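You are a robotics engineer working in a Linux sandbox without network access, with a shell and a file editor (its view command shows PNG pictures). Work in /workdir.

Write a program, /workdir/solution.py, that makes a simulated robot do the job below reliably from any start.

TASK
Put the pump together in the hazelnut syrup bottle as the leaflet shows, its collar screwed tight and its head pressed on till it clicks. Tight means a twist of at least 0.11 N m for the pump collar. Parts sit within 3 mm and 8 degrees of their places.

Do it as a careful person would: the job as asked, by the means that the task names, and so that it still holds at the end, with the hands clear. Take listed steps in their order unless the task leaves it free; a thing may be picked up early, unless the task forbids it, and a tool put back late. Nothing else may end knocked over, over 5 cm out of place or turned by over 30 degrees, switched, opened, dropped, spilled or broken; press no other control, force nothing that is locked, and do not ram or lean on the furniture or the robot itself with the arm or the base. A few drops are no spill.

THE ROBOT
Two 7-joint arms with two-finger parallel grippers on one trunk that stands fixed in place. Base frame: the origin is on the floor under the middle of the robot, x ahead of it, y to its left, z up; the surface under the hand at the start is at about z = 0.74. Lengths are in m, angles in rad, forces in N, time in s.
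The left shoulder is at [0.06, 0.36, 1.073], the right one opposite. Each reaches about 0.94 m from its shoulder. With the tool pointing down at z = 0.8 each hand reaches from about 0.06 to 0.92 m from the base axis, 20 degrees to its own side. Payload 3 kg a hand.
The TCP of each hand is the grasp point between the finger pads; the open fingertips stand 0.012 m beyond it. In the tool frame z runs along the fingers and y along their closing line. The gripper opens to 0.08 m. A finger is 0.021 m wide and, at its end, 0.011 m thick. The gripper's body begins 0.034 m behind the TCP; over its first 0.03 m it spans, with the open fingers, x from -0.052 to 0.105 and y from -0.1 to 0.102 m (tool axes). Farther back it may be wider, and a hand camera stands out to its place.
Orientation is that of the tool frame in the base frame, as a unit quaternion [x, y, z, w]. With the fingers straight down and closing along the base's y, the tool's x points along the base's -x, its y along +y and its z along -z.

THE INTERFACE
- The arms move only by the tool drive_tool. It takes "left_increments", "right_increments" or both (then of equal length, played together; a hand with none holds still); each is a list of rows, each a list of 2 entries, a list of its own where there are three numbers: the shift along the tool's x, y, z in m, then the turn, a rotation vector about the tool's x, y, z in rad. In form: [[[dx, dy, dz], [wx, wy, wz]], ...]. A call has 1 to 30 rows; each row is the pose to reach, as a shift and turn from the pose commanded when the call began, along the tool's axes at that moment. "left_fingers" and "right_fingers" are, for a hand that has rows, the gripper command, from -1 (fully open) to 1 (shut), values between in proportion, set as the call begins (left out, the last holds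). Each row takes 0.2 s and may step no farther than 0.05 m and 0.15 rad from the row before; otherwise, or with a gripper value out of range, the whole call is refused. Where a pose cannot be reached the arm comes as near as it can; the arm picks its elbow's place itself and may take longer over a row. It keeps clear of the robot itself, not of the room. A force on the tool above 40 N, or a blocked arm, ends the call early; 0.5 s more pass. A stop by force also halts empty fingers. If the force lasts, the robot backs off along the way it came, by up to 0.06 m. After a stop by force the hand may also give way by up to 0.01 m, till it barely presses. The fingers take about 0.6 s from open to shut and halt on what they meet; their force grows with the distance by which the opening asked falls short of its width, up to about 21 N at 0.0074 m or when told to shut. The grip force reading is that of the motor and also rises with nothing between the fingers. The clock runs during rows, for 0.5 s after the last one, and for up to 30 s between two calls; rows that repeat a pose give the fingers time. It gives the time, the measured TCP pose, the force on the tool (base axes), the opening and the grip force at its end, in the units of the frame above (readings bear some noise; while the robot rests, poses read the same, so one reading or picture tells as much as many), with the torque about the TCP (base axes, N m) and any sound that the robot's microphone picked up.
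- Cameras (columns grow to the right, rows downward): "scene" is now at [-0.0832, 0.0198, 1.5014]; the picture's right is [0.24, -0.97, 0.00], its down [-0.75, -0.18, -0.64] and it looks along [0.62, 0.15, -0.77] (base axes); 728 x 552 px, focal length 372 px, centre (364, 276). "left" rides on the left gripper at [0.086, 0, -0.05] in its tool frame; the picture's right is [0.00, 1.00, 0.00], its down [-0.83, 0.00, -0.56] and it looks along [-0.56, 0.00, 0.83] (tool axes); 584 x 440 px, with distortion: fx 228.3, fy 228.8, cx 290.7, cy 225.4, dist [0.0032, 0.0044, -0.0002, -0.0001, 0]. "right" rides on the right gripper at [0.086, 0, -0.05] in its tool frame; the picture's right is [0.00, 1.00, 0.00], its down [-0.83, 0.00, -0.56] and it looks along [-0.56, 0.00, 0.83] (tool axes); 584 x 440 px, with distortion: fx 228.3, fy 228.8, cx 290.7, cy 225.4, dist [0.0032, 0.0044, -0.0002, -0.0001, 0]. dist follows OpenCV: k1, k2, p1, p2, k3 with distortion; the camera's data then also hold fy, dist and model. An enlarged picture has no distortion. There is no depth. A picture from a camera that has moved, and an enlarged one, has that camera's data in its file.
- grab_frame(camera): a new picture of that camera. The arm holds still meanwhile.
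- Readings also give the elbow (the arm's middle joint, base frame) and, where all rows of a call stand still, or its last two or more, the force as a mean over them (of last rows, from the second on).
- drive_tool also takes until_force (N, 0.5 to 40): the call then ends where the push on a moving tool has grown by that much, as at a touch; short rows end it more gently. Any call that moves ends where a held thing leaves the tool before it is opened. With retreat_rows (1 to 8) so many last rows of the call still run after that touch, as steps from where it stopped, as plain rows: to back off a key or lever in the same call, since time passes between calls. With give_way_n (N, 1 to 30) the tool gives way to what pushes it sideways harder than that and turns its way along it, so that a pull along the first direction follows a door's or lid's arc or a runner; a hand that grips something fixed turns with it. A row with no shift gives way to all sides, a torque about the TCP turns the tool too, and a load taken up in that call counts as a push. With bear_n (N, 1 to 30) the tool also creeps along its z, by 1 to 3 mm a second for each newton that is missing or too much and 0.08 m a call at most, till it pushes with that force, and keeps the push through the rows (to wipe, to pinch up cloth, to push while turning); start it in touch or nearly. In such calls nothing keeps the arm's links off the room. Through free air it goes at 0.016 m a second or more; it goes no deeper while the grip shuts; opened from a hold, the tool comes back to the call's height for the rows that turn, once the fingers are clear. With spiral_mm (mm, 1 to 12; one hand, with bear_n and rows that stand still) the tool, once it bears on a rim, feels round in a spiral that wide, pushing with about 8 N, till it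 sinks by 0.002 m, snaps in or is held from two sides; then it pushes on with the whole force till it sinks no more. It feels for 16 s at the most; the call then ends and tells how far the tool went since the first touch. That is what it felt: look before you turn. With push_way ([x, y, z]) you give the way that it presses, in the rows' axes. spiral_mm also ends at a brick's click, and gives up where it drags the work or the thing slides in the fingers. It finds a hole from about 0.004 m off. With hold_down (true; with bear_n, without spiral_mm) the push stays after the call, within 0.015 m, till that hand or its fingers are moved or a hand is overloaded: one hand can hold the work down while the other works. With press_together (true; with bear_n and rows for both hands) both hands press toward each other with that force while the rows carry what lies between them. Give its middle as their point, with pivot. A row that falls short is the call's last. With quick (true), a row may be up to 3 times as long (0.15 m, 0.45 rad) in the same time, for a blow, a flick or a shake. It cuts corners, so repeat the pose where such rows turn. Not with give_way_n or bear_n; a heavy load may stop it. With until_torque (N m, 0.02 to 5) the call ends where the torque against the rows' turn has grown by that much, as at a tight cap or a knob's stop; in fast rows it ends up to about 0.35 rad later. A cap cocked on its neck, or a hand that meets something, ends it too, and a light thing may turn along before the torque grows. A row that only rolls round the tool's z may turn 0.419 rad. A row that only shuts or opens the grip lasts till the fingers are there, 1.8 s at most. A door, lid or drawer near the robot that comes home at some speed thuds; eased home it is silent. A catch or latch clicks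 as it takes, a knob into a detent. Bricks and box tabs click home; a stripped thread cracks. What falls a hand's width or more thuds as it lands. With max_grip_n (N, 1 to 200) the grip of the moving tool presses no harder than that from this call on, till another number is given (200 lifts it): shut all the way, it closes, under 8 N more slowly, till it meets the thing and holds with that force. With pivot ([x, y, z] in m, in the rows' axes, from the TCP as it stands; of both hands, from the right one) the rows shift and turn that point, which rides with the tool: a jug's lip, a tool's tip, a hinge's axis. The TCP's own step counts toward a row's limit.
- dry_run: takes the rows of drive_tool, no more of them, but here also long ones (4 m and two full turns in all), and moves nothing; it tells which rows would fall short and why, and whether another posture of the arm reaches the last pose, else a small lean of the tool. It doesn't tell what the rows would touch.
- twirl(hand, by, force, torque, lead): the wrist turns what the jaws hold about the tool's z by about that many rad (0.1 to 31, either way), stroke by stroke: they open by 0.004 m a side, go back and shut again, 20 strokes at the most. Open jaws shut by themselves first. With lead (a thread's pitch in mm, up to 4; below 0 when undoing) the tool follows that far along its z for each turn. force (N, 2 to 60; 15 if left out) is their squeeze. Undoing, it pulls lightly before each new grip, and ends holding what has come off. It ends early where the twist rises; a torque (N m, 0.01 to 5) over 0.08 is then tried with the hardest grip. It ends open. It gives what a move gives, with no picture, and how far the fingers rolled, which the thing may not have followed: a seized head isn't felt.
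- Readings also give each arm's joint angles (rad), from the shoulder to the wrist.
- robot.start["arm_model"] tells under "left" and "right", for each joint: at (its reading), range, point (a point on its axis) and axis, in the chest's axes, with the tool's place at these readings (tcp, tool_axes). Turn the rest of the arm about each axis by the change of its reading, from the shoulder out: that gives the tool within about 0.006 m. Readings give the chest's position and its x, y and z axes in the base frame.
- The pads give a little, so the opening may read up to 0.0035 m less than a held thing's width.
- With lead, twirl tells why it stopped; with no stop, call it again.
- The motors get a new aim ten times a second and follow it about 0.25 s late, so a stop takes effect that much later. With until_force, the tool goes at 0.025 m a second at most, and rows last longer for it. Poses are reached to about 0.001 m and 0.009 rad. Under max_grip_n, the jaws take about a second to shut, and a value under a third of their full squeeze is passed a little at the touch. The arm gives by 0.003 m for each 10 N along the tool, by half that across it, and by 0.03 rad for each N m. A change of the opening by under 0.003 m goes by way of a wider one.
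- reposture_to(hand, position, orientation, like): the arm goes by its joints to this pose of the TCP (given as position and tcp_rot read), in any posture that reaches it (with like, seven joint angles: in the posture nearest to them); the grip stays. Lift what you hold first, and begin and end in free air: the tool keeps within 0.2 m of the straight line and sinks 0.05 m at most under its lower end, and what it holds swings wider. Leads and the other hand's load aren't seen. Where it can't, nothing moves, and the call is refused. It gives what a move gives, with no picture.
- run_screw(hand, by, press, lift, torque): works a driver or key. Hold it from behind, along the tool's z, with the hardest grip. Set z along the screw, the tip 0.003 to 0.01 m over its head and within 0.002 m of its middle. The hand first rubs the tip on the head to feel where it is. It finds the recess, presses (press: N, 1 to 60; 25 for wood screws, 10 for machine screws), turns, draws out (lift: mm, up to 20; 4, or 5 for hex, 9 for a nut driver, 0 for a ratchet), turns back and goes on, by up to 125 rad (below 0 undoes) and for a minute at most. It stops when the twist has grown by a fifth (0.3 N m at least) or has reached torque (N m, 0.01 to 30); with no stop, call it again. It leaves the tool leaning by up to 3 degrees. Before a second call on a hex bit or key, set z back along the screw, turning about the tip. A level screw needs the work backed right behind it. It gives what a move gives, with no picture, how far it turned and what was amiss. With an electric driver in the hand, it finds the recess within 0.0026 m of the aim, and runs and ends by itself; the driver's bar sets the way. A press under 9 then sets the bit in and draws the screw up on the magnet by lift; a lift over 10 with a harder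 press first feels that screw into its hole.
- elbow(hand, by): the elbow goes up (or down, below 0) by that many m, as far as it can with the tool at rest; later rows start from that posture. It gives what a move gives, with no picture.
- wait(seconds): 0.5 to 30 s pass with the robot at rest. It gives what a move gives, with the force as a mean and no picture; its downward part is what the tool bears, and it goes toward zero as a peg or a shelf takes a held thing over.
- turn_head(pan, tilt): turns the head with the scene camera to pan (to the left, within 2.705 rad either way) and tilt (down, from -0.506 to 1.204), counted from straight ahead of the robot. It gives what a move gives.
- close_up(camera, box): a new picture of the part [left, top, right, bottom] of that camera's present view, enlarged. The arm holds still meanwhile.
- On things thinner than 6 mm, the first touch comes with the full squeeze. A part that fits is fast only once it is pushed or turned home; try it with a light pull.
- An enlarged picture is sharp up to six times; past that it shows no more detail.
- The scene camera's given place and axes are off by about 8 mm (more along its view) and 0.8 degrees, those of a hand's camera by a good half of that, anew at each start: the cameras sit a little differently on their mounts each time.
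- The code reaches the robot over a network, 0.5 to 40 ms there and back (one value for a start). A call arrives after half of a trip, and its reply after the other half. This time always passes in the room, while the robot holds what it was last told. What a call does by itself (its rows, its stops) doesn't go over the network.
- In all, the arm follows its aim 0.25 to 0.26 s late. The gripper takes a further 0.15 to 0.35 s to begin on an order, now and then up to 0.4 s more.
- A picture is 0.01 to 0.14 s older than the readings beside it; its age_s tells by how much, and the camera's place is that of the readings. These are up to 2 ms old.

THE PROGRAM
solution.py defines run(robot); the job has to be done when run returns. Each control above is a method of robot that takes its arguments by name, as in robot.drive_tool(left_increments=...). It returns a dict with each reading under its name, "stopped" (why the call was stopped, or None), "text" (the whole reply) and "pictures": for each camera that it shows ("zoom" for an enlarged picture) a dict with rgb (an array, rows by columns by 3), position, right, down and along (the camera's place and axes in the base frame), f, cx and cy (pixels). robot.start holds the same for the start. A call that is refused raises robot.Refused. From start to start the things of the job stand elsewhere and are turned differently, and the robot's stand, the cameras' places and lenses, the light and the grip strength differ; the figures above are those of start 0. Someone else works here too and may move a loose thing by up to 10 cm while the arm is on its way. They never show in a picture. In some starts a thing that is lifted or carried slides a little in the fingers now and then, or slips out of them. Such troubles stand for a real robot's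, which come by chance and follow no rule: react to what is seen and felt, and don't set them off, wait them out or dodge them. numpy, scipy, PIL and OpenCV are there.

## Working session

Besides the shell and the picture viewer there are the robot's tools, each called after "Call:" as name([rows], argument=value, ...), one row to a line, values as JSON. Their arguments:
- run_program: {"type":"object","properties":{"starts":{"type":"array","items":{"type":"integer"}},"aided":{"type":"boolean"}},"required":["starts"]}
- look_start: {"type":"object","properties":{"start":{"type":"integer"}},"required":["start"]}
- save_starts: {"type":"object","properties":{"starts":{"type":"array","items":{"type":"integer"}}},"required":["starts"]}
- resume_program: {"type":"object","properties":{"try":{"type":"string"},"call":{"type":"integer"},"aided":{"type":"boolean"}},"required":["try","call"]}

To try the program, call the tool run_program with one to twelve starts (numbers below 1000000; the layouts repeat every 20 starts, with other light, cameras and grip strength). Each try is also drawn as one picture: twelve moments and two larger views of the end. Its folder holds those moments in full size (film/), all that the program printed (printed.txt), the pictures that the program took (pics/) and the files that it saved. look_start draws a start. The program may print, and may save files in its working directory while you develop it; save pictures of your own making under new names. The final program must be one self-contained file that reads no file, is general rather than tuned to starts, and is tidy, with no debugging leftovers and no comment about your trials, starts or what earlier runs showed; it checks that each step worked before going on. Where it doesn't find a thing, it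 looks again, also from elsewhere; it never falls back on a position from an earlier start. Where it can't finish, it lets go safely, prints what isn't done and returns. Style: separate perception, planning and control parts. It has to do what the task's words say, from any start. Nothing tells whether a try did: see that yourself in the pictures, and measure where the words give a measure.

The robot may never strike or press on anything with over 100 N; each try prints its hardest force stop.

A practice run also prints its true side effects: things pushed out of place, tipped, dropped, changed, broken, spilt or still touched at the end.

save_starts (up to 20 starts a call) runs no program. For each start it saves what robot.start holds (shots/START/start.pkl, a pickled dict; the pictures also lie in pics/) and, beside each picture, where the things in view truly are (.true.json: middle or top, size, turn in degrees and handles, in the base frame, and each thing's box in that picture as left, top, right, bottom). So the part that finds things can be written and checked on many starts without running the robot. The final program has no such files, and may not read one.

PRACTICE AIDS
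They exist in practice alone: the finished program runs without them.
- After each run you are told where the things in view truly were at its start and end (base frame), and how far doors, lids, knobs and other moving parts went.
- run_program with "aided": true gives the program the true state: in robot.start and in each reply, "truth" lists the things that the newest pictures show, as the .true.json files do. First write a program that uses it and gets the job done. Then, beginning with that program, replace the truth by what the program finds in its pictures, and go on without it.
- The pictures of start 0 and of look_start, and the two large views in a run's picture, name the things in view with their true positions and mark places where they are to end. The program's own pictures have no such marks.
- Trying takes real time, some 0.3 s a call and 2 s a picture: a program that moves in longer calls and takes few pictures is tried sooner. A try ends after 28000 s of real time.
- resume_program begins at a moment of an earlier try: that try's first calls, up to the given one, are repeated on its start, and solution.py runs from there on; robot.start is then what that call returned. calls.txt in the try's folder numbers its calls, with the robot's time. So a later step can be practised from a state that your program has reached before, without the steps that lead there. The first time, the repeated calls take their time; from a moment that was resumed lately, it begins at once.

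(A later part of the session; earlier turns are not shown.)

```bash
cd /workdir && sed -n '/insert/,/TRUTH first/p' runs/027_start56/printed.txt | cut -c1-210
```

```text
  [334 t=445 real=557] insert ['right']
    [336] hold head su 0.86 vi 0.81 moved [ 0.1   0.07 -0.61] pitch -0.3 w 28.6 err [ 0.3 -0.4  1.1] tilt 0.3/0 true [0.464, -0.123, 0.973] dyaw -0.5
    [337] track bottle su 0.90 vi 0.55 moved [-2.57 -2.63 -0.06] err [-0.4 -0.4  0.7] tilt 0.1/0 true [0.442, -0.135, 0.812] yaw 106.0 collar [[0.442, -0.135, 0.887], 29.0]
    [338] track collar su 0.83 vi 0.78 moved [ 0.12 -0.23  0.15] err [ 0.  -0.3  0.9] tilt 0.1/0 true [0.442, -0.135, 0.887]
    [338] track plunger su 0.98 vi 0.44 moved [-3.08 -0.5   0.28] err [-1.4 -0.6  0.3] tilt 5.1/0 true [0.442, -0.134, 0.906]
    [340] hold head su 0.89 vi 0.81 moved [ 0.04 -0.04 -0.  ] pitch 0.3 w 28.6 err [0.3 0.4 0.7] tilt 0.2/0 true [0.46, -0.126, 0.975] dyaw -0.3
    [341] track bottle su 0.89 vi 0.54 moved [ 0.19 -0.03 -0.08] err [-0.3 -0.4  0.7] tilt 0.1/0 true [0.442, -0.135, 0.812] yaw 106.0 collar [[0.442, -0.135, 0.887], 29.0]
    [342] track collar su 0.87 vi 0.76 moved [-0.06  0.07 -0.05] err [ 0.1 -0.3  0.9] tilt 0.1/0 true [0.442, -0.135, 0.887]
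    [342] track plunger su 0.98 vi 0.43 moved [-1.6  -0.4   0.25] err [-2.1 -0.7  0.4] tilt 6.6/0 true [0.442, -0.134, 0.906]
   press 0.005 0.007137444084426736 [0.4 0.5 4.8]
   press 0.0035 0.005032197081484391 [ 0.1  1.3 10.4]
      [352] ['heard: snap']
   press 0.002 0.002032197081484388 [0.2 0.5 6.2]
  [356 t=468 real=615] confirm_seat ['head']
    [360] track bottle su 0.88 vi 0.54 moved [-0.08  0.03 -0.06] err [-0.3 -0.4  0.7] tilt 0.1/0 true [0.442, -0.135, 0.812] yaw 106.0 collar [[0.442, -0.135, 0.887], 29.0]
    [361] track head su 0.83 vi 1.00 moved [-0.91 -0.08  0.35] err [ 0.9 -0.3 -0.5] tilt 1.6/1 true [0.46, -0.127, 0.933] dyaw 0.1
    [361] track head su 0.66 vi 1.00 moved [-1.07 -0.17  0.38] err [ 1.4 -3.8 -0.7] tilt 2.3/1 true [0.46, -0.127, 0.933] dyaw -10.1
    [361] track head su 0.60 vi 1.00 moved [-1.04 -0.15  0.37] err [-26.6  12.7   0.3] tilt 2.2/1 true [0.46, -0.127, 0.933] dyaw 102.7
Done: press on the head
  <state 361>
  [361 t=471 real=623] find_label []
    [364] track bottle su 0.86 vi 0.54 moved [ 0.67  1.09 -0.05] err [-0.5  0.7  0.7] tilt 0.0/0 true [0.442, -0.135, 0.812] yaw 106.0 collar [[0.442, -0.135, 0.887], 29.0]
   label 16.499999999999993
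    [367] track bottle su 0.86 vi 0.54 moved [ 0.69 -1.02 -0.01] err [-1.2 -0.2  0.7] tilt 0.1/0 true [0.442, -0.135, 0.812] yaw 106.0 collar [[0.442, -0.135, 0.887], 29.0]
   label 15.500000000000053
    [369] track bottle su 0.88 vi 0.54 moved [ 0.02  0.22 -0.06] err [-1.2 -0.4  0.7] tilt 0.1/0 true [0.442, -0.135, 0.812] yaw 106.0 collar [[0.442, -0.135, 0.887], 29.0]
    [370] track collar su 0.85 vi 0.79 moved [ 1.19 -0.8   2.9 ] err [-0.4 -0.3  0.6] tilt 0.2/0 true [0.442, -0.135, 0.887]
    [371] track bottle su 0.87 vi 0.55 moved [ 0.07 -0.01 -0.05] err [-1.2 -0.5  0.7] tilt 0.1/0 true [0.442, -0.135, 0.812] yaw 106.0 collar [[0.442, -0.135, 0.887], 29.0]
    [372] track head su 0.81 vi 1.00 moved [ 1.63 -1.09  3.19] err [0.7 0.3 0.2] tilt 2.1/1 true [0.46, -0.127, 0.933] dyaw -0.3
    [372] track head su 0.58 vi 1.00 moved [ 1.67 -1.    2.47] err [ 4.6 -1.7  0.2] tilt 0.2/1 true [0.46, -0.127, 0.933] dyaw 13.8
    [372] track head su 0.80 vi 1.00 moved [ 1.76 -1.16  2.38] err [0.5 0.3 0.4] tilt 2.0/1 true [0.46, -0.127, 0.933] dyaw -0.3
   lined 1.0288088114154958 -8.663594618868089 2.091499158643094
  [372 t=486 real=647] adjust_head ['right', '', '', '']
    [387] track bottle su 0.64 vi 0.54 moved [0.77 0.51 0.03] err [-2.   0.2  0.8] tilt 0.1/0 true [0.442, -0.135, 0.812] yaw 106.0 collar [[0.442, -0.135, 0.887], 29.0]
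    [388] track collar su 0.76 vi 0.71 moved [1.11 0.42 2.64] err [-0.2  0.3  0.3] tilt 0.4/0 true [0.442, -0.135, 0.887]
    [389] track bottle su 0.74 vi 0.54 moved [-0.81 -0.09 -0.03] err [-1.3  0.2  0.7] tilt 0.1/0 true [0.442, -0.135, 0.812] yaw 106.0 collar [[0.442, -0.135, 0.887], 29.0]
    [390] track head su 0.66 vi 1.00 moved [ 0.97 -0.13  0.95] err [0.1 0.3 0.5] tilt 1.0/6 true [0.461, -0.126, 0.932] dyaw -1.0
    [390] track head su 0.54 vi 1.00 moved [-0.43  0.04  0.48] err [ 3.1  0.6 -1.7] tilt 1.4/6 true [0.461, -0.126, 0.932] dyaw 1.1
    [390] track head su 0.52 vi 1.00 moved [ 1.1  -0.58  1.64] err [-1.2  3.7  1.4] tilt 3.5/6 true [0.461, -0.126, 0.932] dyaw -9.5
   lined 3.8363554063229977 -0.02199482424633874 1.030709863862298
  [390 t=505 real=680] adjust_head ['right', '', '', '']
    [407] track bottle su 0.75 vi 0.54 moved [-0.14  0.06 -0.03] err [-1.2  0.1  0.7] tilt 0.1/0 true [0.442, -0.135, 0.812] yaw 106.0 collar [[0.442, -0.135, 0.887], 29.0]
    [408] track collar su 0.83 vi 0.73 moved [1.33 0.74 3.12] err [-0.5  0.1  0.8] tilt 0.2/0 true [0.442, -0.135, 0.887]
    [409] track bottle su 0.76 vi 0.54 moved [-0.    0.   -0.03] err [-1.2  0.1  0.7] tilt 0.1/0 true [0.442, -0.135, 0.812] yaw 106.0 collar [[0.442, -0.135, 0.887], 29.0]
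    [410] track head su 0.65 vi 1.00 moved [ 1.33 -0.1   2.55] err [ 0.4 -0.  -0.5] tilt 2.4/7 true [0.461, -0.126, 0.932] dyaw -1.2
    [410] track head su 0.56 vi 1.00 moved [1.22 0.61 2.59] err [ 0.7 -3.1 -0.8] tilt 3.5/7 true [0.461, -0.126, 0.932] dyaw 8.0
    [410] track head su 0.52 vi 1.00 moved [ 1.09 -0.16  1.94] err [0.3 3.2 0.5] tilt 2.3/7 true [0.461, -0.126, 0.932] dyaw -10.4
   lined 3.669088548108881 0.17097544276814933 2.3994291469512397
  [410 t=524 real=707] adjust_head ['right', '', '', '']
    [427] track bottle su 0.65 vi 0.54 moved [0.9  0.01 0.04] err [-1.9  0.3  0.8] tilt 0.1/0 true [0.442, -0.135, 0.812] yaw 106.0 collar [[0.442, -0.135, 0.887], 29.0]
    [428] track collar su 0.79 vi 0.72 moved [1.39 0.46 3.24] err [-0.5  0.4  0.9] tilt 0.5/0 true [0.442, -0.135, 0.887]
    [429] track bottle su 0.76 vi 0.54 moved [-0.88 -0.18 -0.04] err [-1.2  0.3  0.7] tilt 0.1/0 true [0.442, -0.135, 0.812] yaw 106.0 collar [[0.442, -0.135, 0.887], 29.0]
    [430] track head su 0.84 vi 1.00 moved [-2.   -0.57 -1.05] err [ 1.9  0.3 -2.1] tilt 2.1/2 true [0.461, -0.129, 0.933] dyaw -0.7
    [430] track head su 0.61 vi 1.00 moved [-1.43  0.22 -0.71] err [ 1.7  3.2 -1.3] tilt 1.9/2 true [0.461, -0.129, 0.933] dyaw -9.8
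    [430] track head su 0.60 vi 1.00 moved [-1.44 -0.01 -0.75] err [ 1.8 -2.8 -1.2] tilt 1.3/2 true [0.461, -0.129, 0.933] dyaw 8.1
   lined 0.8546263040753815 -0.27161103592003155 2.113842392412954
TRUTH first off [0.4 0.2] tilt 2 spin 0.9999999999999887 z 0.933 collar yaw 29.0
```

```bash
cd /workdir; ls; wc -l src/*.py; cat build.sh; cat dbg.py
```

```text
__pycache__
ba.py
build.sh
data
dbg.py
dev.py
e1.py
e2.py
e3.py
ed.py
exp.py
fing.py
kin.py
last.py
lay.py
lib.py
lk.py
mont.py
o1.txt
o2.txt
o_c.txt
o_h.txt
o_p.txt
o_s.txt
pics
pump.py
res.py
runs
shots
solution.py
src
start0
summ.py
t1.py
t10.py
t11.py
t12.py
t13.py
t14.py
t15.py
t16.py
t17.py
t18.py
t19.py
t2.py
t20.py
t21.py
t22.py
t23.py
t24.py
t25.py
t26.py
t27.py
t28.py
t3.py
t4.py
t5.py
t6.py
t7.py
t8.py
t9.py
tab.py
vis.py
   104 src/00_base.py
   187 src/10_models.py
   256 src/20_view.py
   236 src/25_find.py
   326 src/30_plan.py
   201 src/40_control.py
   204 src/50_scene.py
    96 src/55_choose.py
   461 src/60_job.py
  2071 total
#!/bin/bash
cd /workdir; cat src/*.py > pump.py
if [ "$1" = dbg ]; then cat pump.py dbg.py > solution.py; fi
if [ "$1" = final ]; then cp pump.py solution.py; fi


# ---------------- development hooks (not part of the final program) ----------------
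import time as _time
np.set_printoptions(precision=2, suppress=True, linewidth=200)
_T = {}; _N = [0]; _t0 = _time.time(); _job = [None]
_NAMES = {BOTTLE: 'hazelnut syrup bottle', STAND: 'drying stand', BARREL: 'pump barrel', SPRING: 'pump spring', PLUNGER: 'pump plunger', COLLAR: 'pump collar', HEAD: 'pump head'}
class _Spy:
    def __init__(s, robot): s._r = robot; s.start = robot.start; s.Refused = robot.Refused; s.n = 0; s.t = 0
    def __getattr__(s, k):
        f = getattr(s._r, k)
        def g(**a):
            r = f(**a); s.n += 1; s.t = r.get('time_s', getattr(s, 't', 0))
            for t in r.get('truth') or []: _T[t['name']] = dict(t, n=s.n)
            h = [l for l in r['text'].split('\n') if 'heard' in l]
            if k == 'reposture_to': print('      [%d] reposture' % s.n, r.get('left_joint angles'), r.get('right_joint angles'))
            if h: print('      [%d]' % s.n, h)
            if r.get('stopped'): print('      [%d] stopped:' % s.n, r['stopped'][:90])
            return r
        return g
def _err(thing, pose):
    t = _T.get(_NAMES.get(thing))
    if not t or t['n'] < _job[0].spy.n - 1: return 'at %s' % (pose.p * 1000).round(1)
    lo, hi = thing.shape.skin.min(0), thing.shape.skin.max(0)
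    c = pose((lo + hi) / 2)
    if thing is HEAD: c = pose((0.0195, 0, 0.0127))
    w = _job[0].worker; e = about_z(-w.stance.yaw) @ (c - t['centre']) * 1000
    extra = ' dyaw %.1f' % (wrap(heading(pose.R[:, 0]) - t['yaw'] * DEG + math.pi / 2) / DEG) if thing is HEAD else ''
    if thing is BOTTLE: extra = ' yaw %s collar %s' % (t['yaw'], [_T[k][f] for k in ('pump collar',) if k in _T for f in ('centre', 'yaw')] if COLLAR in _job[0].scene.fitted else '')
    return 'err %s tilt %.1f/%s true %s%s' % (e.round(1), pose.tilt / DEG, t['tilt'], t['centre'], extra)
def _save(view, items, tag):
    im = cv2.resize(view.rgb, None, fx=1.5, fy=1.5, interpolation=cv2.INTER_CUBIC)
    for shape, pose, screens in items:
        for u, v in (view.project(outline(view, shape, pose, 0.8 * MM, screens)[0]) + 0.5) * 1.5 - 0.5:
            if abs(u) < 1e4 and abs(v) < 1e4: cv2.circle(im, (int(round(u)), int(round(v))), 1, (255, 255, 0), -1)
    cv2.imwrite('dbg_%04d_%s.jpg' % (_job[0].spy.n, tag), im[::-1, ::-1, ::-1], [1, 80])
_track, _find_hold, _identify = track, find_hold, identify
_quiet = [False]
import pickle as _pickle
def _keep(kind, view, *args):
    v = {k: getattr(view, k) for k in ('size', 'focal', 'centre', 'distortion', 'opening')}
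    v.update(rgb=cv2.imencode('.png', view.rgb)[1], tool=tuple(view.tool), camera=tuple(view.camera))
    with open('looks.pkl', 'ab') as f: _pickle.dump((kind, _job[0].spy.n, v, args, {k: t for k, t in _T.items() if t['n'] >= _job[0].spy.n - 1}), f)
_SHAPES = {t.shape: t.name for t in SEARCH_ORDER}
def track(view, thing, pose, screens, reach, *a, **k):
    m = _track(view, thing, pose, screens, reach, *a, **k)
    if not _quiet[0]:
        print('    [%d] track %s su %.2f vi %.2f moved %s %s' % (_job[0].spy.n, thing.name, m.support, m.visible, (m.pose.p - pose.p) * 1000, _err(thing, m.pose)))
        _save(view, [(thing.shape, m.pose, screens)], thing.name.split()[-1])
        _keep('track', view, thing.name, tuple(pose), [(_SHAPES[s], tuple(p)) for s, p in screens], reach, a, k)
    return m
def find_hold(view, part, hold):
    m = _find_hold(view, part, hold); hand = [h for h in _job[0].hands if h.part][0]
    print('    [%d] hold %s su %.2f vi %.2f moved %s pitch %.1f w %.1f %s' % (_job[0].spy.n, part.name, m.support, m.visible, (m.pose.p - hold.p) * 1000, wrap(upright_lean(m.pose) - upright_lean(hold)) / DEG, hand.width * 1000, _err(part, hand.tool @ m.pose)))
    _save(view, [(part.shape, m.pose, [])], 'hold'); _keep('hold', view, part.name, tuple(hold), tuple(hand.tool))
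    return m
def identify(views, thing, point, known):
    _quiet[0] = True; c, p = _identify(views, thing, point, known); _quiet[0] = False
    print('    [%d] identify %s near %s credit %.2f %s' % (_job[0].spy.n, thing.name, point[:2] * 1000, c, _err(thing, p) if p else ''))
    return c, p
def _wrap(name, show=None, cls=Job):
    f = getattr(cls, name)
    def g(self, *a, **k):
        spy = _job[0].spy
        print('  [%d t=%.0f real=%.0f] %s %s' % (spy.n, getattr(spy, 't', 0), _time.time() - _t0, name, [getattr(x, 'name', getattr(x, 'side', '')) for x in a]))
        r = f(self, *a, **k)
        if show: print('     ->', show(r))
        return r
    setattr(cls, name, g)
_wrap('grasp', lambda r: '%s p %s yaw %.0f lean %.0f open %.0f margin %.0f' % (r[0].side, r[1].stance.p * 1000, r[1].stance.yaw / DEG, r[1].stance.lean / DEG, r[1].opening * 1000, r[1].margin * 1000), Planner)
for _n in ('insert', 'hand_over', 'set_down', 'recover', 'confirm_seat', 'screw_down', 'find_label', 'adjust_head', 'finish'): _wrap(_n)
_THINGS = {t.name: t for t in SEARCH_ORDER}
_STATE = None
def _dump(job):
    T = lambda p: None if p is None else tuple(p)
    st = dict(poses={t.name: tuple(p) for t, p in job.scene.poses.items()}, fitted=[t.name for t in job.scene.fitted], worker=job.worker.side,
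              released=job.released and job.released.name, clicked=job.clicked, spout=job.spout, left=len(job.steps),
              start={k: v for k, v in job.spy.start.items() if k not in ('pictures', 'truth', 'text')},
              lens={h.side: dict(h.lens, rgb=h.lens['rgb'].shape) for h in job.hands},
              hands=[dict(stance=tuple(h.stance), mount=tuple(h.mount), stated_mount=tuple(h.stated_mount), ready_joints=h.ready_joints, part=h.part and h.part.name, hold=T(h.hold)) for h in job.hands],
              readings={k: v for k, v in job.hands[0].readings.items() if k not in ('pictures', 'truth')})
    with open('states.pkl', 'ab') as f: _pickle.dump((job.spy.n, st), f)
def _load(spy, n, st):
    P = lambda p: None if p is None else Pose(*p)
    spy.n = n; spy.start = dict(st['start'], pictures={k: dict(v, rgb=np.zeros(v['rgb'], np.uint8)) for k, v in st['lens'].items()})
    job = Job(spy); job.scene.poses = {_THINGS[k]: Pose(*p) for k, p in st['poses'].items()}; job.scene.fitted = [_THINGS[k] for k in st['fitted']]
    job.worker = job.hands[st['worker'] == 'right']; job.released = _THINGS.get(st['released']); job.clicked = st['clicked']; job.spout = st['spout']
    job.steps = job.steps[-st['left']:]; job.hands[0].readings.update(st['readings'])
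    for h, d in zip(job.hands, st['hands']):
        h.stance = Stance(*d['stance']); h.mount = P(d['mount']); h.stated_mount = P(d['stated_mount']); h.ready_joints = d['ready_joints']; h.part = _THINGS.get(d['part']); h.hold = P(d['hold'])
    return job
def _stateful(name):
    f = getattr(Job, name)
    def g(self, *a, **k):
        _dump(self); print('  <state %d>' % self.spy.n); return f(self, *a, **k)
    setattr(Job, name, g)
for _n in ('install', 'screw_down', 'line_up_head', 'recover'): _stateful(_n)
def run(robot):
    import traceback
    spy = _Spy(robot); job = _job[0] = _load(spy, *_STATE) if _STATE else Job(spy); job.spy = spy
    try:
        if _STATE and _RECOVER: job.recover(False)
        job.carry_out()
    except Exception:
        print(traceback.format_exc())
    job.finish()
    print('.' + ' ' * 2600 + '.')
```

```bash
cd /workdir; cat src/60_job.py
```

```text
# ======================================================================================
# The job
# ======================================================================================

GOES = 7
RUNNING_PUSH, TIGHTENING_PUSH, TIGHTENING_TWIST = 18, 29, 0.19
VANTAGES = ((0.35, 0.17, 1.09, 0), (0.6, 0.24, 1.06, -70), (0.45, 0.2, 1.06, -35), (0.36, 0.32, 1.12, 20),
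            (0.52, 0.22, 1.06, -100))


class Job:
    def __init__(self, robot):
        readings = dict(robot.start)
        self.hands = [Hand(robot, side, readings) for side in ("left", "right")]
        self.scene = Scene()
        self.planner = Planner(self.scene, self.hands)
        self.worker = self.hands[0]
        self.released = self.spout = None
        self.clicked = False
        self.steps = [("find the things", self.get_ready)]
        self.steps += [(f"put in the {part.name}", partial(self.install, part)) for part in (BARREL, SPRING, PLUNGER)]
        self.steps += [("put on the collar", partial(self.install, COLLAR)), ("screw the collar tight", self.screw_down),
                       ("find the label", self.find_label), ("press on the head", partial(self.install, HEAD)),
                       ("line up the spout", self.line_up_head)]

    def carry_out(self):
        while self.steps:
            name, step = self.steps[0]
            for go in range(GOES):
                try:
                    if go:
                        self.recover(regrip=go % 2 == 0)
                    step()
                    break
                except (Setback, self.worker.robot.Refused) as setback:
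                    print(f"Could not {name} yet: {setback}")
            else:
                return
            print(f"Done: {name}")
            self.steps.pop(0)

    def finish(self):
        """Sets down what is still held, takes the hands clear and tells what is left to do."""
        for hand in self.in_turn():
            for action in ([self.set_down] if hand.part else []) + [self.back_off, self.park]:
                try:
                    action(hand)
                except (Setback, hand.robot.Refused) as setback:
                    print(f"While clearing the {hand.side} hand: {setback}")
        print("Not done: " + ", ".join(name for name, _ in self.steps) if self.steps else "The pump is put together.")

    # Moving about and looking

    def other(self, hand):
        return self.hands[hand is self.hands[0]]

    def in_turn(self):
        return [self.worker, self.other(self.worker)]

    def park(self, hand):
        if length(hand.stance.p - hand.rest.p) > 0.02:
            hand.travel(hand.rest, self.scene.room())

    def take_turn(self, hand):
        """Parks the other hand, so that this one has the table to itself."""
        self.park(self.other(hand))
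        self.worker = hand

    def back_off(self, hand):
        """Opens fingers that carry nothing and rises clear of the loose things."""
        if hand.part and not hand.still_holds():
            self.released, hand.part, hand.hold = hand.part, None, None
        if not hand.part and hand.read("gripper_force") > 3:
            hand.let_go()
        if not hand.part and abs(hand.stance.lean) > 55 * DEG:
            hand.move(backed(hand.stance, 0.035), step=GENTLE)
        hand.move(self.scene.room().route(hand.stance, hand.stance, hand.load)[0], step=GENTLE)

    def get_ready(self):
        for hand in self.hands:
            hand.go(hand.stance.raised(max(0, hand.lookout.p[2] - hand.stance.p[2])), hand.lookout)
            hand.ready_joints = hand.joints
        for hand in self.hands:
            if not hand.calibrate():
                hand.go(hand.lookout._replace(yaw=-30 * DEG * hand.sign))
                hand.calibrate()
        self.search(SEARCH_ORDER, needed=(LEAFLET, STAND, BOTTLE))

    def search(self, things, needed):
        """Looks for the things, from one pair of vantage points after another till the needed ones are found."""
        for x, y, z, yaw in VANTAGES:
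            for hand in self.in_turn():
                hand.travel(Stance(np.array([x, y * hand.sign, z]), yaw * DEG * hand.sign), self.scene.room())
                if not hand.part and hand.width < FULL_OPENING - 0.005:
                    hand.set_opening(FULL_OPENING)
            things = self.scene.survey(self.hands, things)
            if not set(things) & set(needed):
                return
        raise Setback("found no " + " and no ".join(thing.name for thing in things if thing in needed))

    def recover(self, regrip):
        """Takes the hands back and looks over the table; to regrip, it sets down what is still held."""
        for hand in self.in_turn():
            self.back_off(hand)
        away = self.scene.fitted + [hand.part for hand in self.hands] + [self.released]
        self.search([thing for thing in SEARCH_ORDER if thing not in away], needed=[BOTTLE])
        for hand in self.hands:
            if regrip and hand.part:
                self.set_down(hand)

    # Taking a part

    def install(self, part):
        if self.released is part and self.confirm_seat(part):
            return
        hand = next((hand for hand in self.hands if hand.part), None) or self.fetch(part)
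        if upside_down(hand.hold):
            hand = self.hand_over(hand)
        if self.planner.delivery(hand, part, hand.hold) is None:
            self.set_down(hand)
            hand = self.fetch(part)
        self.insert(hand)
        if not self.confirm_seat(part):
            raise Setback(f"the {part.name} is not in its place")

    def fetch(self, part):
        """Picks the part up; gives the hand that holds it."""
        scene = self.scene
        if part not in scene.poses:
            self.search([part], needed=[part])
        hand, grasp, room = self.planner.grasp(part, self.worker, self.spout)
        self.take_turn(hand)
        hand.travel(scene.room().route(grasp.stance, grasp.stance, hand.load)[0], room, then=grasp)
        scene.check_bottle_roughly(hand)
        hand.set_opening(grasp.opening)
        if stand_gap(scene.poses[STAND], grasp.stance.p) < 0.04 and part is not BARREL:
            scene.check_stand(hand)
        for reach in (8 * MM, 3 * MM):
            grasp = regrasp(part, scene.check_part(hand, part, reach), grasp)
            if scene.room(wary=False, without=part).hand_clearance(grasp.stance, grasp.opening) < -1.5 * MM:
                raise Setback(f"there is no room for that grasp of the {part.name}")
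            hand.go(hand.stance.at([*grasp.stance.p[:2], hand.stance.p[2]]))
            hand.go(grasp.stance.raised(HOVER), until_force=5)
        hand.settle(grasp.stance.raised(HOVER - 0.01))
        hand.go(grasp.stance.raised(0.004), step=GENTLE, until_force=4)
        hand.move(grasp.stance, step=0.0015, until_force=4)
        hold = centred(hand.tool.inverse() @ grasp.stance.tool @ grasp.hold)
        if length(hand.stance.p - grasp.stance.p) > 0.005 or not hand.grip(grasp.width):
            hand.set_opening(max(grasp.opening, hand.width + 0.008))
            raise Setback(f"the fingers did not close on the {part.name}")
        hand.part, hand.hold = part, hold
        del scene.poses[part]
        hand.go(hand.stance.raised(0.07), step=GENTLE)
        return hand

    def hand_over(self, giver):
        """Passes a part held by its foot to the other hand, which takes it by its top."""
        part, taker, room = giver.part, self.other(giver), self.scene.room()
        self.take_turn(giver)
        plan = self.planner.meeting(giver, part, giver.hold)
        if plan is None:
            raise Setback(f"the hands cannot meet with the {part.name}")
        offer, planned = plan
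        giver.travel(offer, room)
        taker.set_opening(planned.opening)
        taker.travel(backed(planned.stance, 0.14), room)
        try:
            self.measure_hold(giver)
            pose = giver.tool @ giver.hold
            grasp = min(takings(part, pose, planned.stance.yaw), key=lambda each: abs(each.stance.roll - planned.stance.roll))
            taker.go(backed(grasp.stance, 0.05))
            taker.settle(backed(grasp.stance, 0.025))
            taker.go(grasp.stance, step=CREEP, until_force=4)
            if not taker.grip(grasp.width):
                taker.set_opening(grasp.opening)
                raise Setback(f"the other hand did not get hold of the {part.name}")
            taker.part, taker.hold = part, centred(taker.tool.inverse() @ pose)
            giver.let_go()
            giver.go(backed(giver.stance, 0.04), backed(giver.stance, 0.16), step=2 * GENTLE)
        finally:
            if not taker.part:
                taker.move(backed(taker.stance, 0.14), step=2 * GENTLE)
        self.take_turn(taker)
        return taker

    def measure_hold(self, hand):
        if not self.scene.check_hold(hand):
            raise Setback(f"the {hand.part.name} does not show in the fingers")

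    def set_down(self, hand):
        """Puts the held part down on a free spot of the table."""
        self.take_turn(hand)
        self.scene.check_hold(hand)
        stance = self.planner.landing(hand)
        hand.travel(stance.raised(0.02), self.scene.room())
        hand.move(stance.raised(-0.013), step=CREEP, until_force=3)
        part, pose = hand.part, hand.tool @ hand.hold
        self.scene.poses[part] = resting(part, pose.R, pose(part.shape.middle), TABLE)
        hand.let_go()
        self.back_off(hand)

    # Putting a part in

    def insert(self, hand):
        """Carries the held part to the bottle, lowers it into its place and lets go."""
        scene, part = self.scene, hand.part
        self.take_turn(hand)
        if abs(upright_lean(hand.hold)) > 45 * DEG:
            hand.travel(self.planner.outlook(hand, scene.mouth[2] + 0.06), scene.room())
            scene.check_mouth(hand)
        aligned = part is HEAD and self.planner.delivery(hand, part, hand.hold, self.spout)
        stance = aligned or self.planner.delivery(hand, part, hand.hold)
        if stance is None:
            raise Setback(f"there is no way to the bottle with the {part.name}")
        yaw = stance.yaw
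        hand.travel(stance.raised(0.028), scene.room())
        for _ in range(3):
            before = scene.mouth
            self.measure_hold(hand)
            scene.check_mouth(hand)
            if aligned:
                yaw += wrap(spout_yaw(hand.hold, self.spout) - yaw)
            if length(scene.mouth - before) < 0.004:
                break
            hand.go(carrying(hand.hold, yaw, scene.mouth + 0.03 * UP), step=GENTLE)
        self.lower(hand, yaw)
        self.released = part
        hand.let_go()
        self.back_off(hand)

    def lower(self, hand, yaw):
        """Feels the held part past the rims in its way and on to its place."""
        scene, part = self.scene, hand.part
        mouth, axis = scene.mouth, scene.poses[BOTTLE].p
        hand.go(carrying(hand.hold, yaw, mouth + 0.02 * UP), step=GENTLE)
        if part is BARREL:
            self.feel_in(hand, yaw, mouth, 0.012)
            mouth = self.feel_in(hand, yaw, mouth - 0.084 * UP, 0.012)
        elif part is COLLAR:
            self.feel_in(hand, yaw, mouth - 0.026 * UP, 0.01)
            mouth = self.feel_in(hand, yaw, axis + 0.148 * UP, 0.005)
        else:
            mouth = self.feel_in(hand, yaw, mouth, 0.0035 if part is HEAD else 0.005)
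        bottom = np.r_[mouth[:2], release_height(part, hand.hold)]
        if part is HEAD:
            return self.press_home(hand, yaw, np.r_[scene.poses[COLLAR].p[:2], bottom[2]])
        if bottom[2] < hand.foot[2] - 0.012:
            hand.move(carrying(hand.hold, yaw, bottom + 0.009 * UP), step=0.005, until_force=4)
        on_seat = bottom[2] < TABLE + part.seat + THREAD_DEPTH * (part is COLLAR) + 0.5 * MM
        hand.move(carrying(hand.hold, yaw, bottom - 0.003 * on_seat * UP), step=0.0015, until_force=4)
        print("   short", (hand.foot[2] - bottom[2]) / MM, hand.read("ft_force"))
        if hand.foot[2] - bottom[2] > 0.004:
            scene.check_hold(hand)
        if hand.foot[2] - bottom[2] > 0.005:
            raise Setback(f"the {part.name} stops {(hand.foot[2] - bottom[2]) / MM:.0f} mm short of its place")

    @staticmethod
    def feel_in(hand, yaw, entry, depth):
        """Lowers the part's foot so far past the entry, trying to each side where it meets a rim; gives the way in."""
        for aside in ((0, 0), (1, 0), (-1, 0), (2, 0), (-2, 0), (0, 1), (0, -1)):
            place = entry + about_z(yaw) @ [*aside, 0] * 1.1 * MM
            above = carrying(hand.hold, yaw, place + 0.004 * UP)
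            if hand.stance.p[2] > above.p[2] + 0.003:
                if not hand.move(above, step=0.005, until_force=3.5):
                    continue
            elif hand.stance.p[2] < above.p[2] - 0.001:
                hand.go(hand.stance.raised(above.p[2] - hand.stance.p[2]), step=GENTLE)
            hand.settle(above)
            if hand.move(carrying(hand.hold, yaw, place - depth * UP), step=0.002, until_force=3.5):
                return place
            print("   rim", (hand.foot - place) / MM)
            if hand.foot[2] < place[2] - 0.004:
                return place
        raise Setback(f"the {hand.part.name} does not go in")

    def press_home(self, hand, yaw, seat):
        """Presses the head down in small steps till it clicks, and lets the spring bring it back up."""
        for depth in np.arange(0.005, -0.008, -0.0015):
            hand.move(carrying(hand.hold, yaw, seat + depth * UP), step=0.001, until_force=20)
            print("   press", depth, hand.tool(hand.hold.p)[2] - seat[2], hand.read("ft_force"))
            if any(sound in hand.readings["text"] for sound in ("snap", "click")):
                self.clicked = True
                return hand.move(carrying(hand.hold, yaw, seat), step=0.001)
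            if hand.read("ft_force")[2] > 28:
                break
        raise Setback("the head did not click")

    def confirm_seat(self, part):
        """Looks whether the part that has left the hand sits in its place; notes its pose if it shows on the bottle."""
        scene, hand = self.scene, self.worker
        self.over_bottle(hand, 0.045)
        seat = scene.seat_of(part) + THREAD_DEPTH * (part is COLLAR) * UP
        if part is SPRING:
            hand.go(Stance(scene.mouth + about_z(hand.stance.yaw) @ [0.07, 0, 0.05], hand.stance.yaw))
            pose = Pose(seat) if scene.check_spring(hand) else None
        else:
            spouts = self.spout + span(math.pi, 12 * DEG) if part is HEAD else [0]
            pose = scene.check_seat(hand, part, np.arange(-0.004, 0.022, 0.001), spouts)
        self.released = None
        if pose is None:
            return False
        scene.poses[part] = pose
        if abs(pose.p[2] - seat[2]) > 0.003 or pose.tilt > 8 * DEG or part is HEAD and not self.clicked:
            return False
        scene.poses[part] = pose if part in (COLLAR, HEAD) else Pose(np.r_[pose.p[:2], seat[2]], pose.R)
        scene.fitted.append(part)
        return True

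    def over_bottle(self, hand, height):
        """Brings the open hand over the bottle, pointing down, so far above the pump."""
        self.take_turn(hand)
        top = max(part.seat + part.shape.height for part in (*self.scene.fitted, self.released) if part)
        hand.travel(self.planner.outlook(hand, TABLE + top + height), self.scene.room())
        if hand.width < 0.045:
            hand.set_opening(0.05)

    # Screwing the collar down

    def screw_down(self):
        """Turns the collar, stroke by stroke, till it stalls on its seat, and then tight."""
        hand = self.worker
        self.over_bottle(hand, 0.025)
        seated = TABLE + COLLAR.seat + COLLAR.from_top.limit + FINGERTIP + MM
        height = seated + min(self.collar_rise(hand), THREAD_DEPTH)
        for _ in range(10):
            self.grip_collar(hand, height)
            stalled = self.run_collar_down(hand, seated)
            home = hand.stance.p[2] < seated + 0.002
            tight = stalled and home and self.tighten(hand)
            if stalled and not home:
                hand.roll(-min(2.0, hand.spare_turn(1)), 0.2, bear_n=5, give_way_n=1)
            hand.bear(1)
            hand.set_opening(0.044)
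            height = max(hand.stance.p[2], seated - MM) + 0.5 * MM
            print("   stroke", stalled, (height - seated) / MM)
            if tight:
                break
        else:
            raise Setback("the collar does not get tight")
        self.back_off(hand)
        if self.collar_rise(hand) > 0.0025:
            raise Setback("the collar is not screwed home")

    def collar_rise(self, hand):
        """Measures how far the collar stands above its seat."""
        seat = self.scene.seat_of(COLLAR)
        pose = self.scene.check_seat(hand, COLLAR, np.arange(-0.003, 0.014, 0.001))
        if pose is None:
            raise Setback("the collar does not show on the bottle")
        self.scene.poses[COLLAR] = pose
        return pose.p[2] - seat[2]

    def grip_collar(self, hand, height):
        """Winds the wrist back, centres the fingers on the bottle and shuts them on the collar."""
        yaw = hand.stance.yaw + hand.spare_turn(1)
        hand.go(Stance(hand.stance.p, yaw))
        self.scene.check_bottle(hand, 3 * MM)
        for rise in (0, 0.002):
            goal = Stance(np.r_[self.scene.poses[BOTTLE].p[:2], height + rise], yaw)
            hand.go(goal.at([*goal.p[:2], hand.stance.p[2]]), goal, step=GENTLE, until_force=5)
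            hand.settle(goal)
            if hand.grip(COLLAR.from_top.width):
                return
            hand.set_opening(0.044)
        raise Setback("the fingers did not close on the collar")

    @staticmethod
    def run_collar_down(hand, seated):
        """Turns the collar as far as the wrist goes, slowly near its seat; tells whether it stalled."""
        hand.bear(RUNNING_PUSH)
        while (spare := hand.spare_turn(-1)) > 0.3:
            free = (hand.stance.p[2] - seated) / THREAD_PITCH * math.tau
            angle, step = (min(free, spare), 0.3) if free > 0.9 else (spare, 0.1)
            turned, arrived = hand.roll(angle, step, bear_n=RUNNING_PUSH, give_way_n=1, until_torque=0.09)
            print("   turn", angle, step, turned, (hand.stance.p[2] - seated) / MM, hand.read("ft_force"), hand.read("ft_torque"), hand.tool.axis)
            if not arrived:
                return True
            if turned < 0.1:
                break
        return False

    @staticmethod
    def tighten(hand):
        """Bears the bottle down so that it keeps still, and turns till the collar twice withstands the twist."""
        withstood = 0
        for _ in range(4):
            spare = hand.spare_turn(-1) + 0.2
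            if spare < 0.15:
                break
            hand.bear(TIGHTENING_PUSH, 14)
            turned, arrived = hand.roll(min(spare, 0.6), 0.025, bear_n=TIGHTENING_PUSH, until_torque=TIGHTENING_TWIST)
            print("   tighten", turned / DEG, arrived, hand.read("ft_force"), hand.read("ft_torque"))
            stalled = "torque" in (hand.readings["stopped"] or "")
            if stalled and withstood and turned < 5 * DEG:
                return True
            withstood += stalled
        return False

    def find_label(self):
        """Looks at the bottle from one side after another, till two views agree where the label's middle is."""
        hand, headings = self.worker, []
        self.over_bottle(hand, 0.045)
        first = hand.stance.yaw
        yaws = np.linspace(first - hand.spare_turn(-1), first + hand.spare_turn(1), 9)
        edges = [first] if self.spout is None else self.spout + math.pi + np.array([-1, 1]) * LABEL_HALF_ANGLE
        for yaw in sorted(yaws, key=lambda yaw: np.abs(wrap(np.subtract(edges, yaw))).min()):
            hand.go(hand.stance._replace(yaw=yaw))
            seen = self.scene.check_label(hand)
            print("   label", seen and seen / DEG)
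            if seen is None:
                continue
            for before in headings:
                if abs(wrap(seen - before)) < 4 * DEG:
                    self.spout = wrap(before + wrap(seen - before) / 2)
                    return
            headings.append(seen)
        raise Setback("the label does not show")

    def line_up_head(self):
        """Checks that the head stands over the bottle's middle with its spout over the label, else sets it right."""
        scene, hand = self.scene, self.worker
        self.find_label()
        for allowance in (0.7, 0.7, 0.8, 0.9):
            self.over_bottle(hand, 0.045)
            self.collar_rise(hand)
            pose = scene.check_seat(hand, HEAD, span(4 * MM, MM), self.spout + span(math.pi, 12 * DEG))
            if pose is None:
                raise Setback("the head does not show on the pump")
            scene.poses[HEAD] = pose
            seat = np.r_[scene.poses[COLLAR].p[:2], pose.p[2]]
            aside, askew = length((pose(HEAD.shape.middle) - seat)[:2]), wrap(self.spout - heading(pose.R[:, 0]))
            print("   lined", aside / MM, askew / DEG, pose.tilt / DEG)
            if max(aside / PLACE_TOLERANCE, math.hypot(askew, pose.tilt) / ANGLE_TOLERANCE) < allowance:
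                return
            self.adjust_head(hand, pose, seat, float(np.clip(askew, -100 * DEG, 100 * DEG)))
        raise Setback("the head does not stay in line")

    def adjust_head(self, hand, pose, seat, angle):
        """Grips the head on the pump, sets it upright over the seat and turns it counterclockwise by the angle."""
        first = hand.stance.yaw
        yaws = [yaw for yaw in heading(pose.R[:, 0]) + span(3 * math.pi, math.pi)
                if all(-hand.spare_turn(-1) < end - first < hand.spare_turn(1) for end in (yaw, yaw + angle))]
        if not yaws:
            raise Setback("the wrist cannot turn the head that far")
        start, goal = righting(pose, seat, min(yaws, key=lambda yaw: abs(yaw - first)))
        hand.go(hand.stance._replace(yaw=start.yaw))
        hand.go(start.raised(HOVER), start, step=GENTLE, until_force=4)
        hand.settle(start)
        if hand.grip(HEAD.from_top.width) and hand.move(goal, step=0.001, until_force=4):
            hand.move(goal._replace(yaw=goal.yaw + angle), until_force=4)
        hand.let_go()
        self.back_off(hand)


def run(robot):
    job = Job(robot)
    try:
        job.carry_out()
    finally:
        job.finish()
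```

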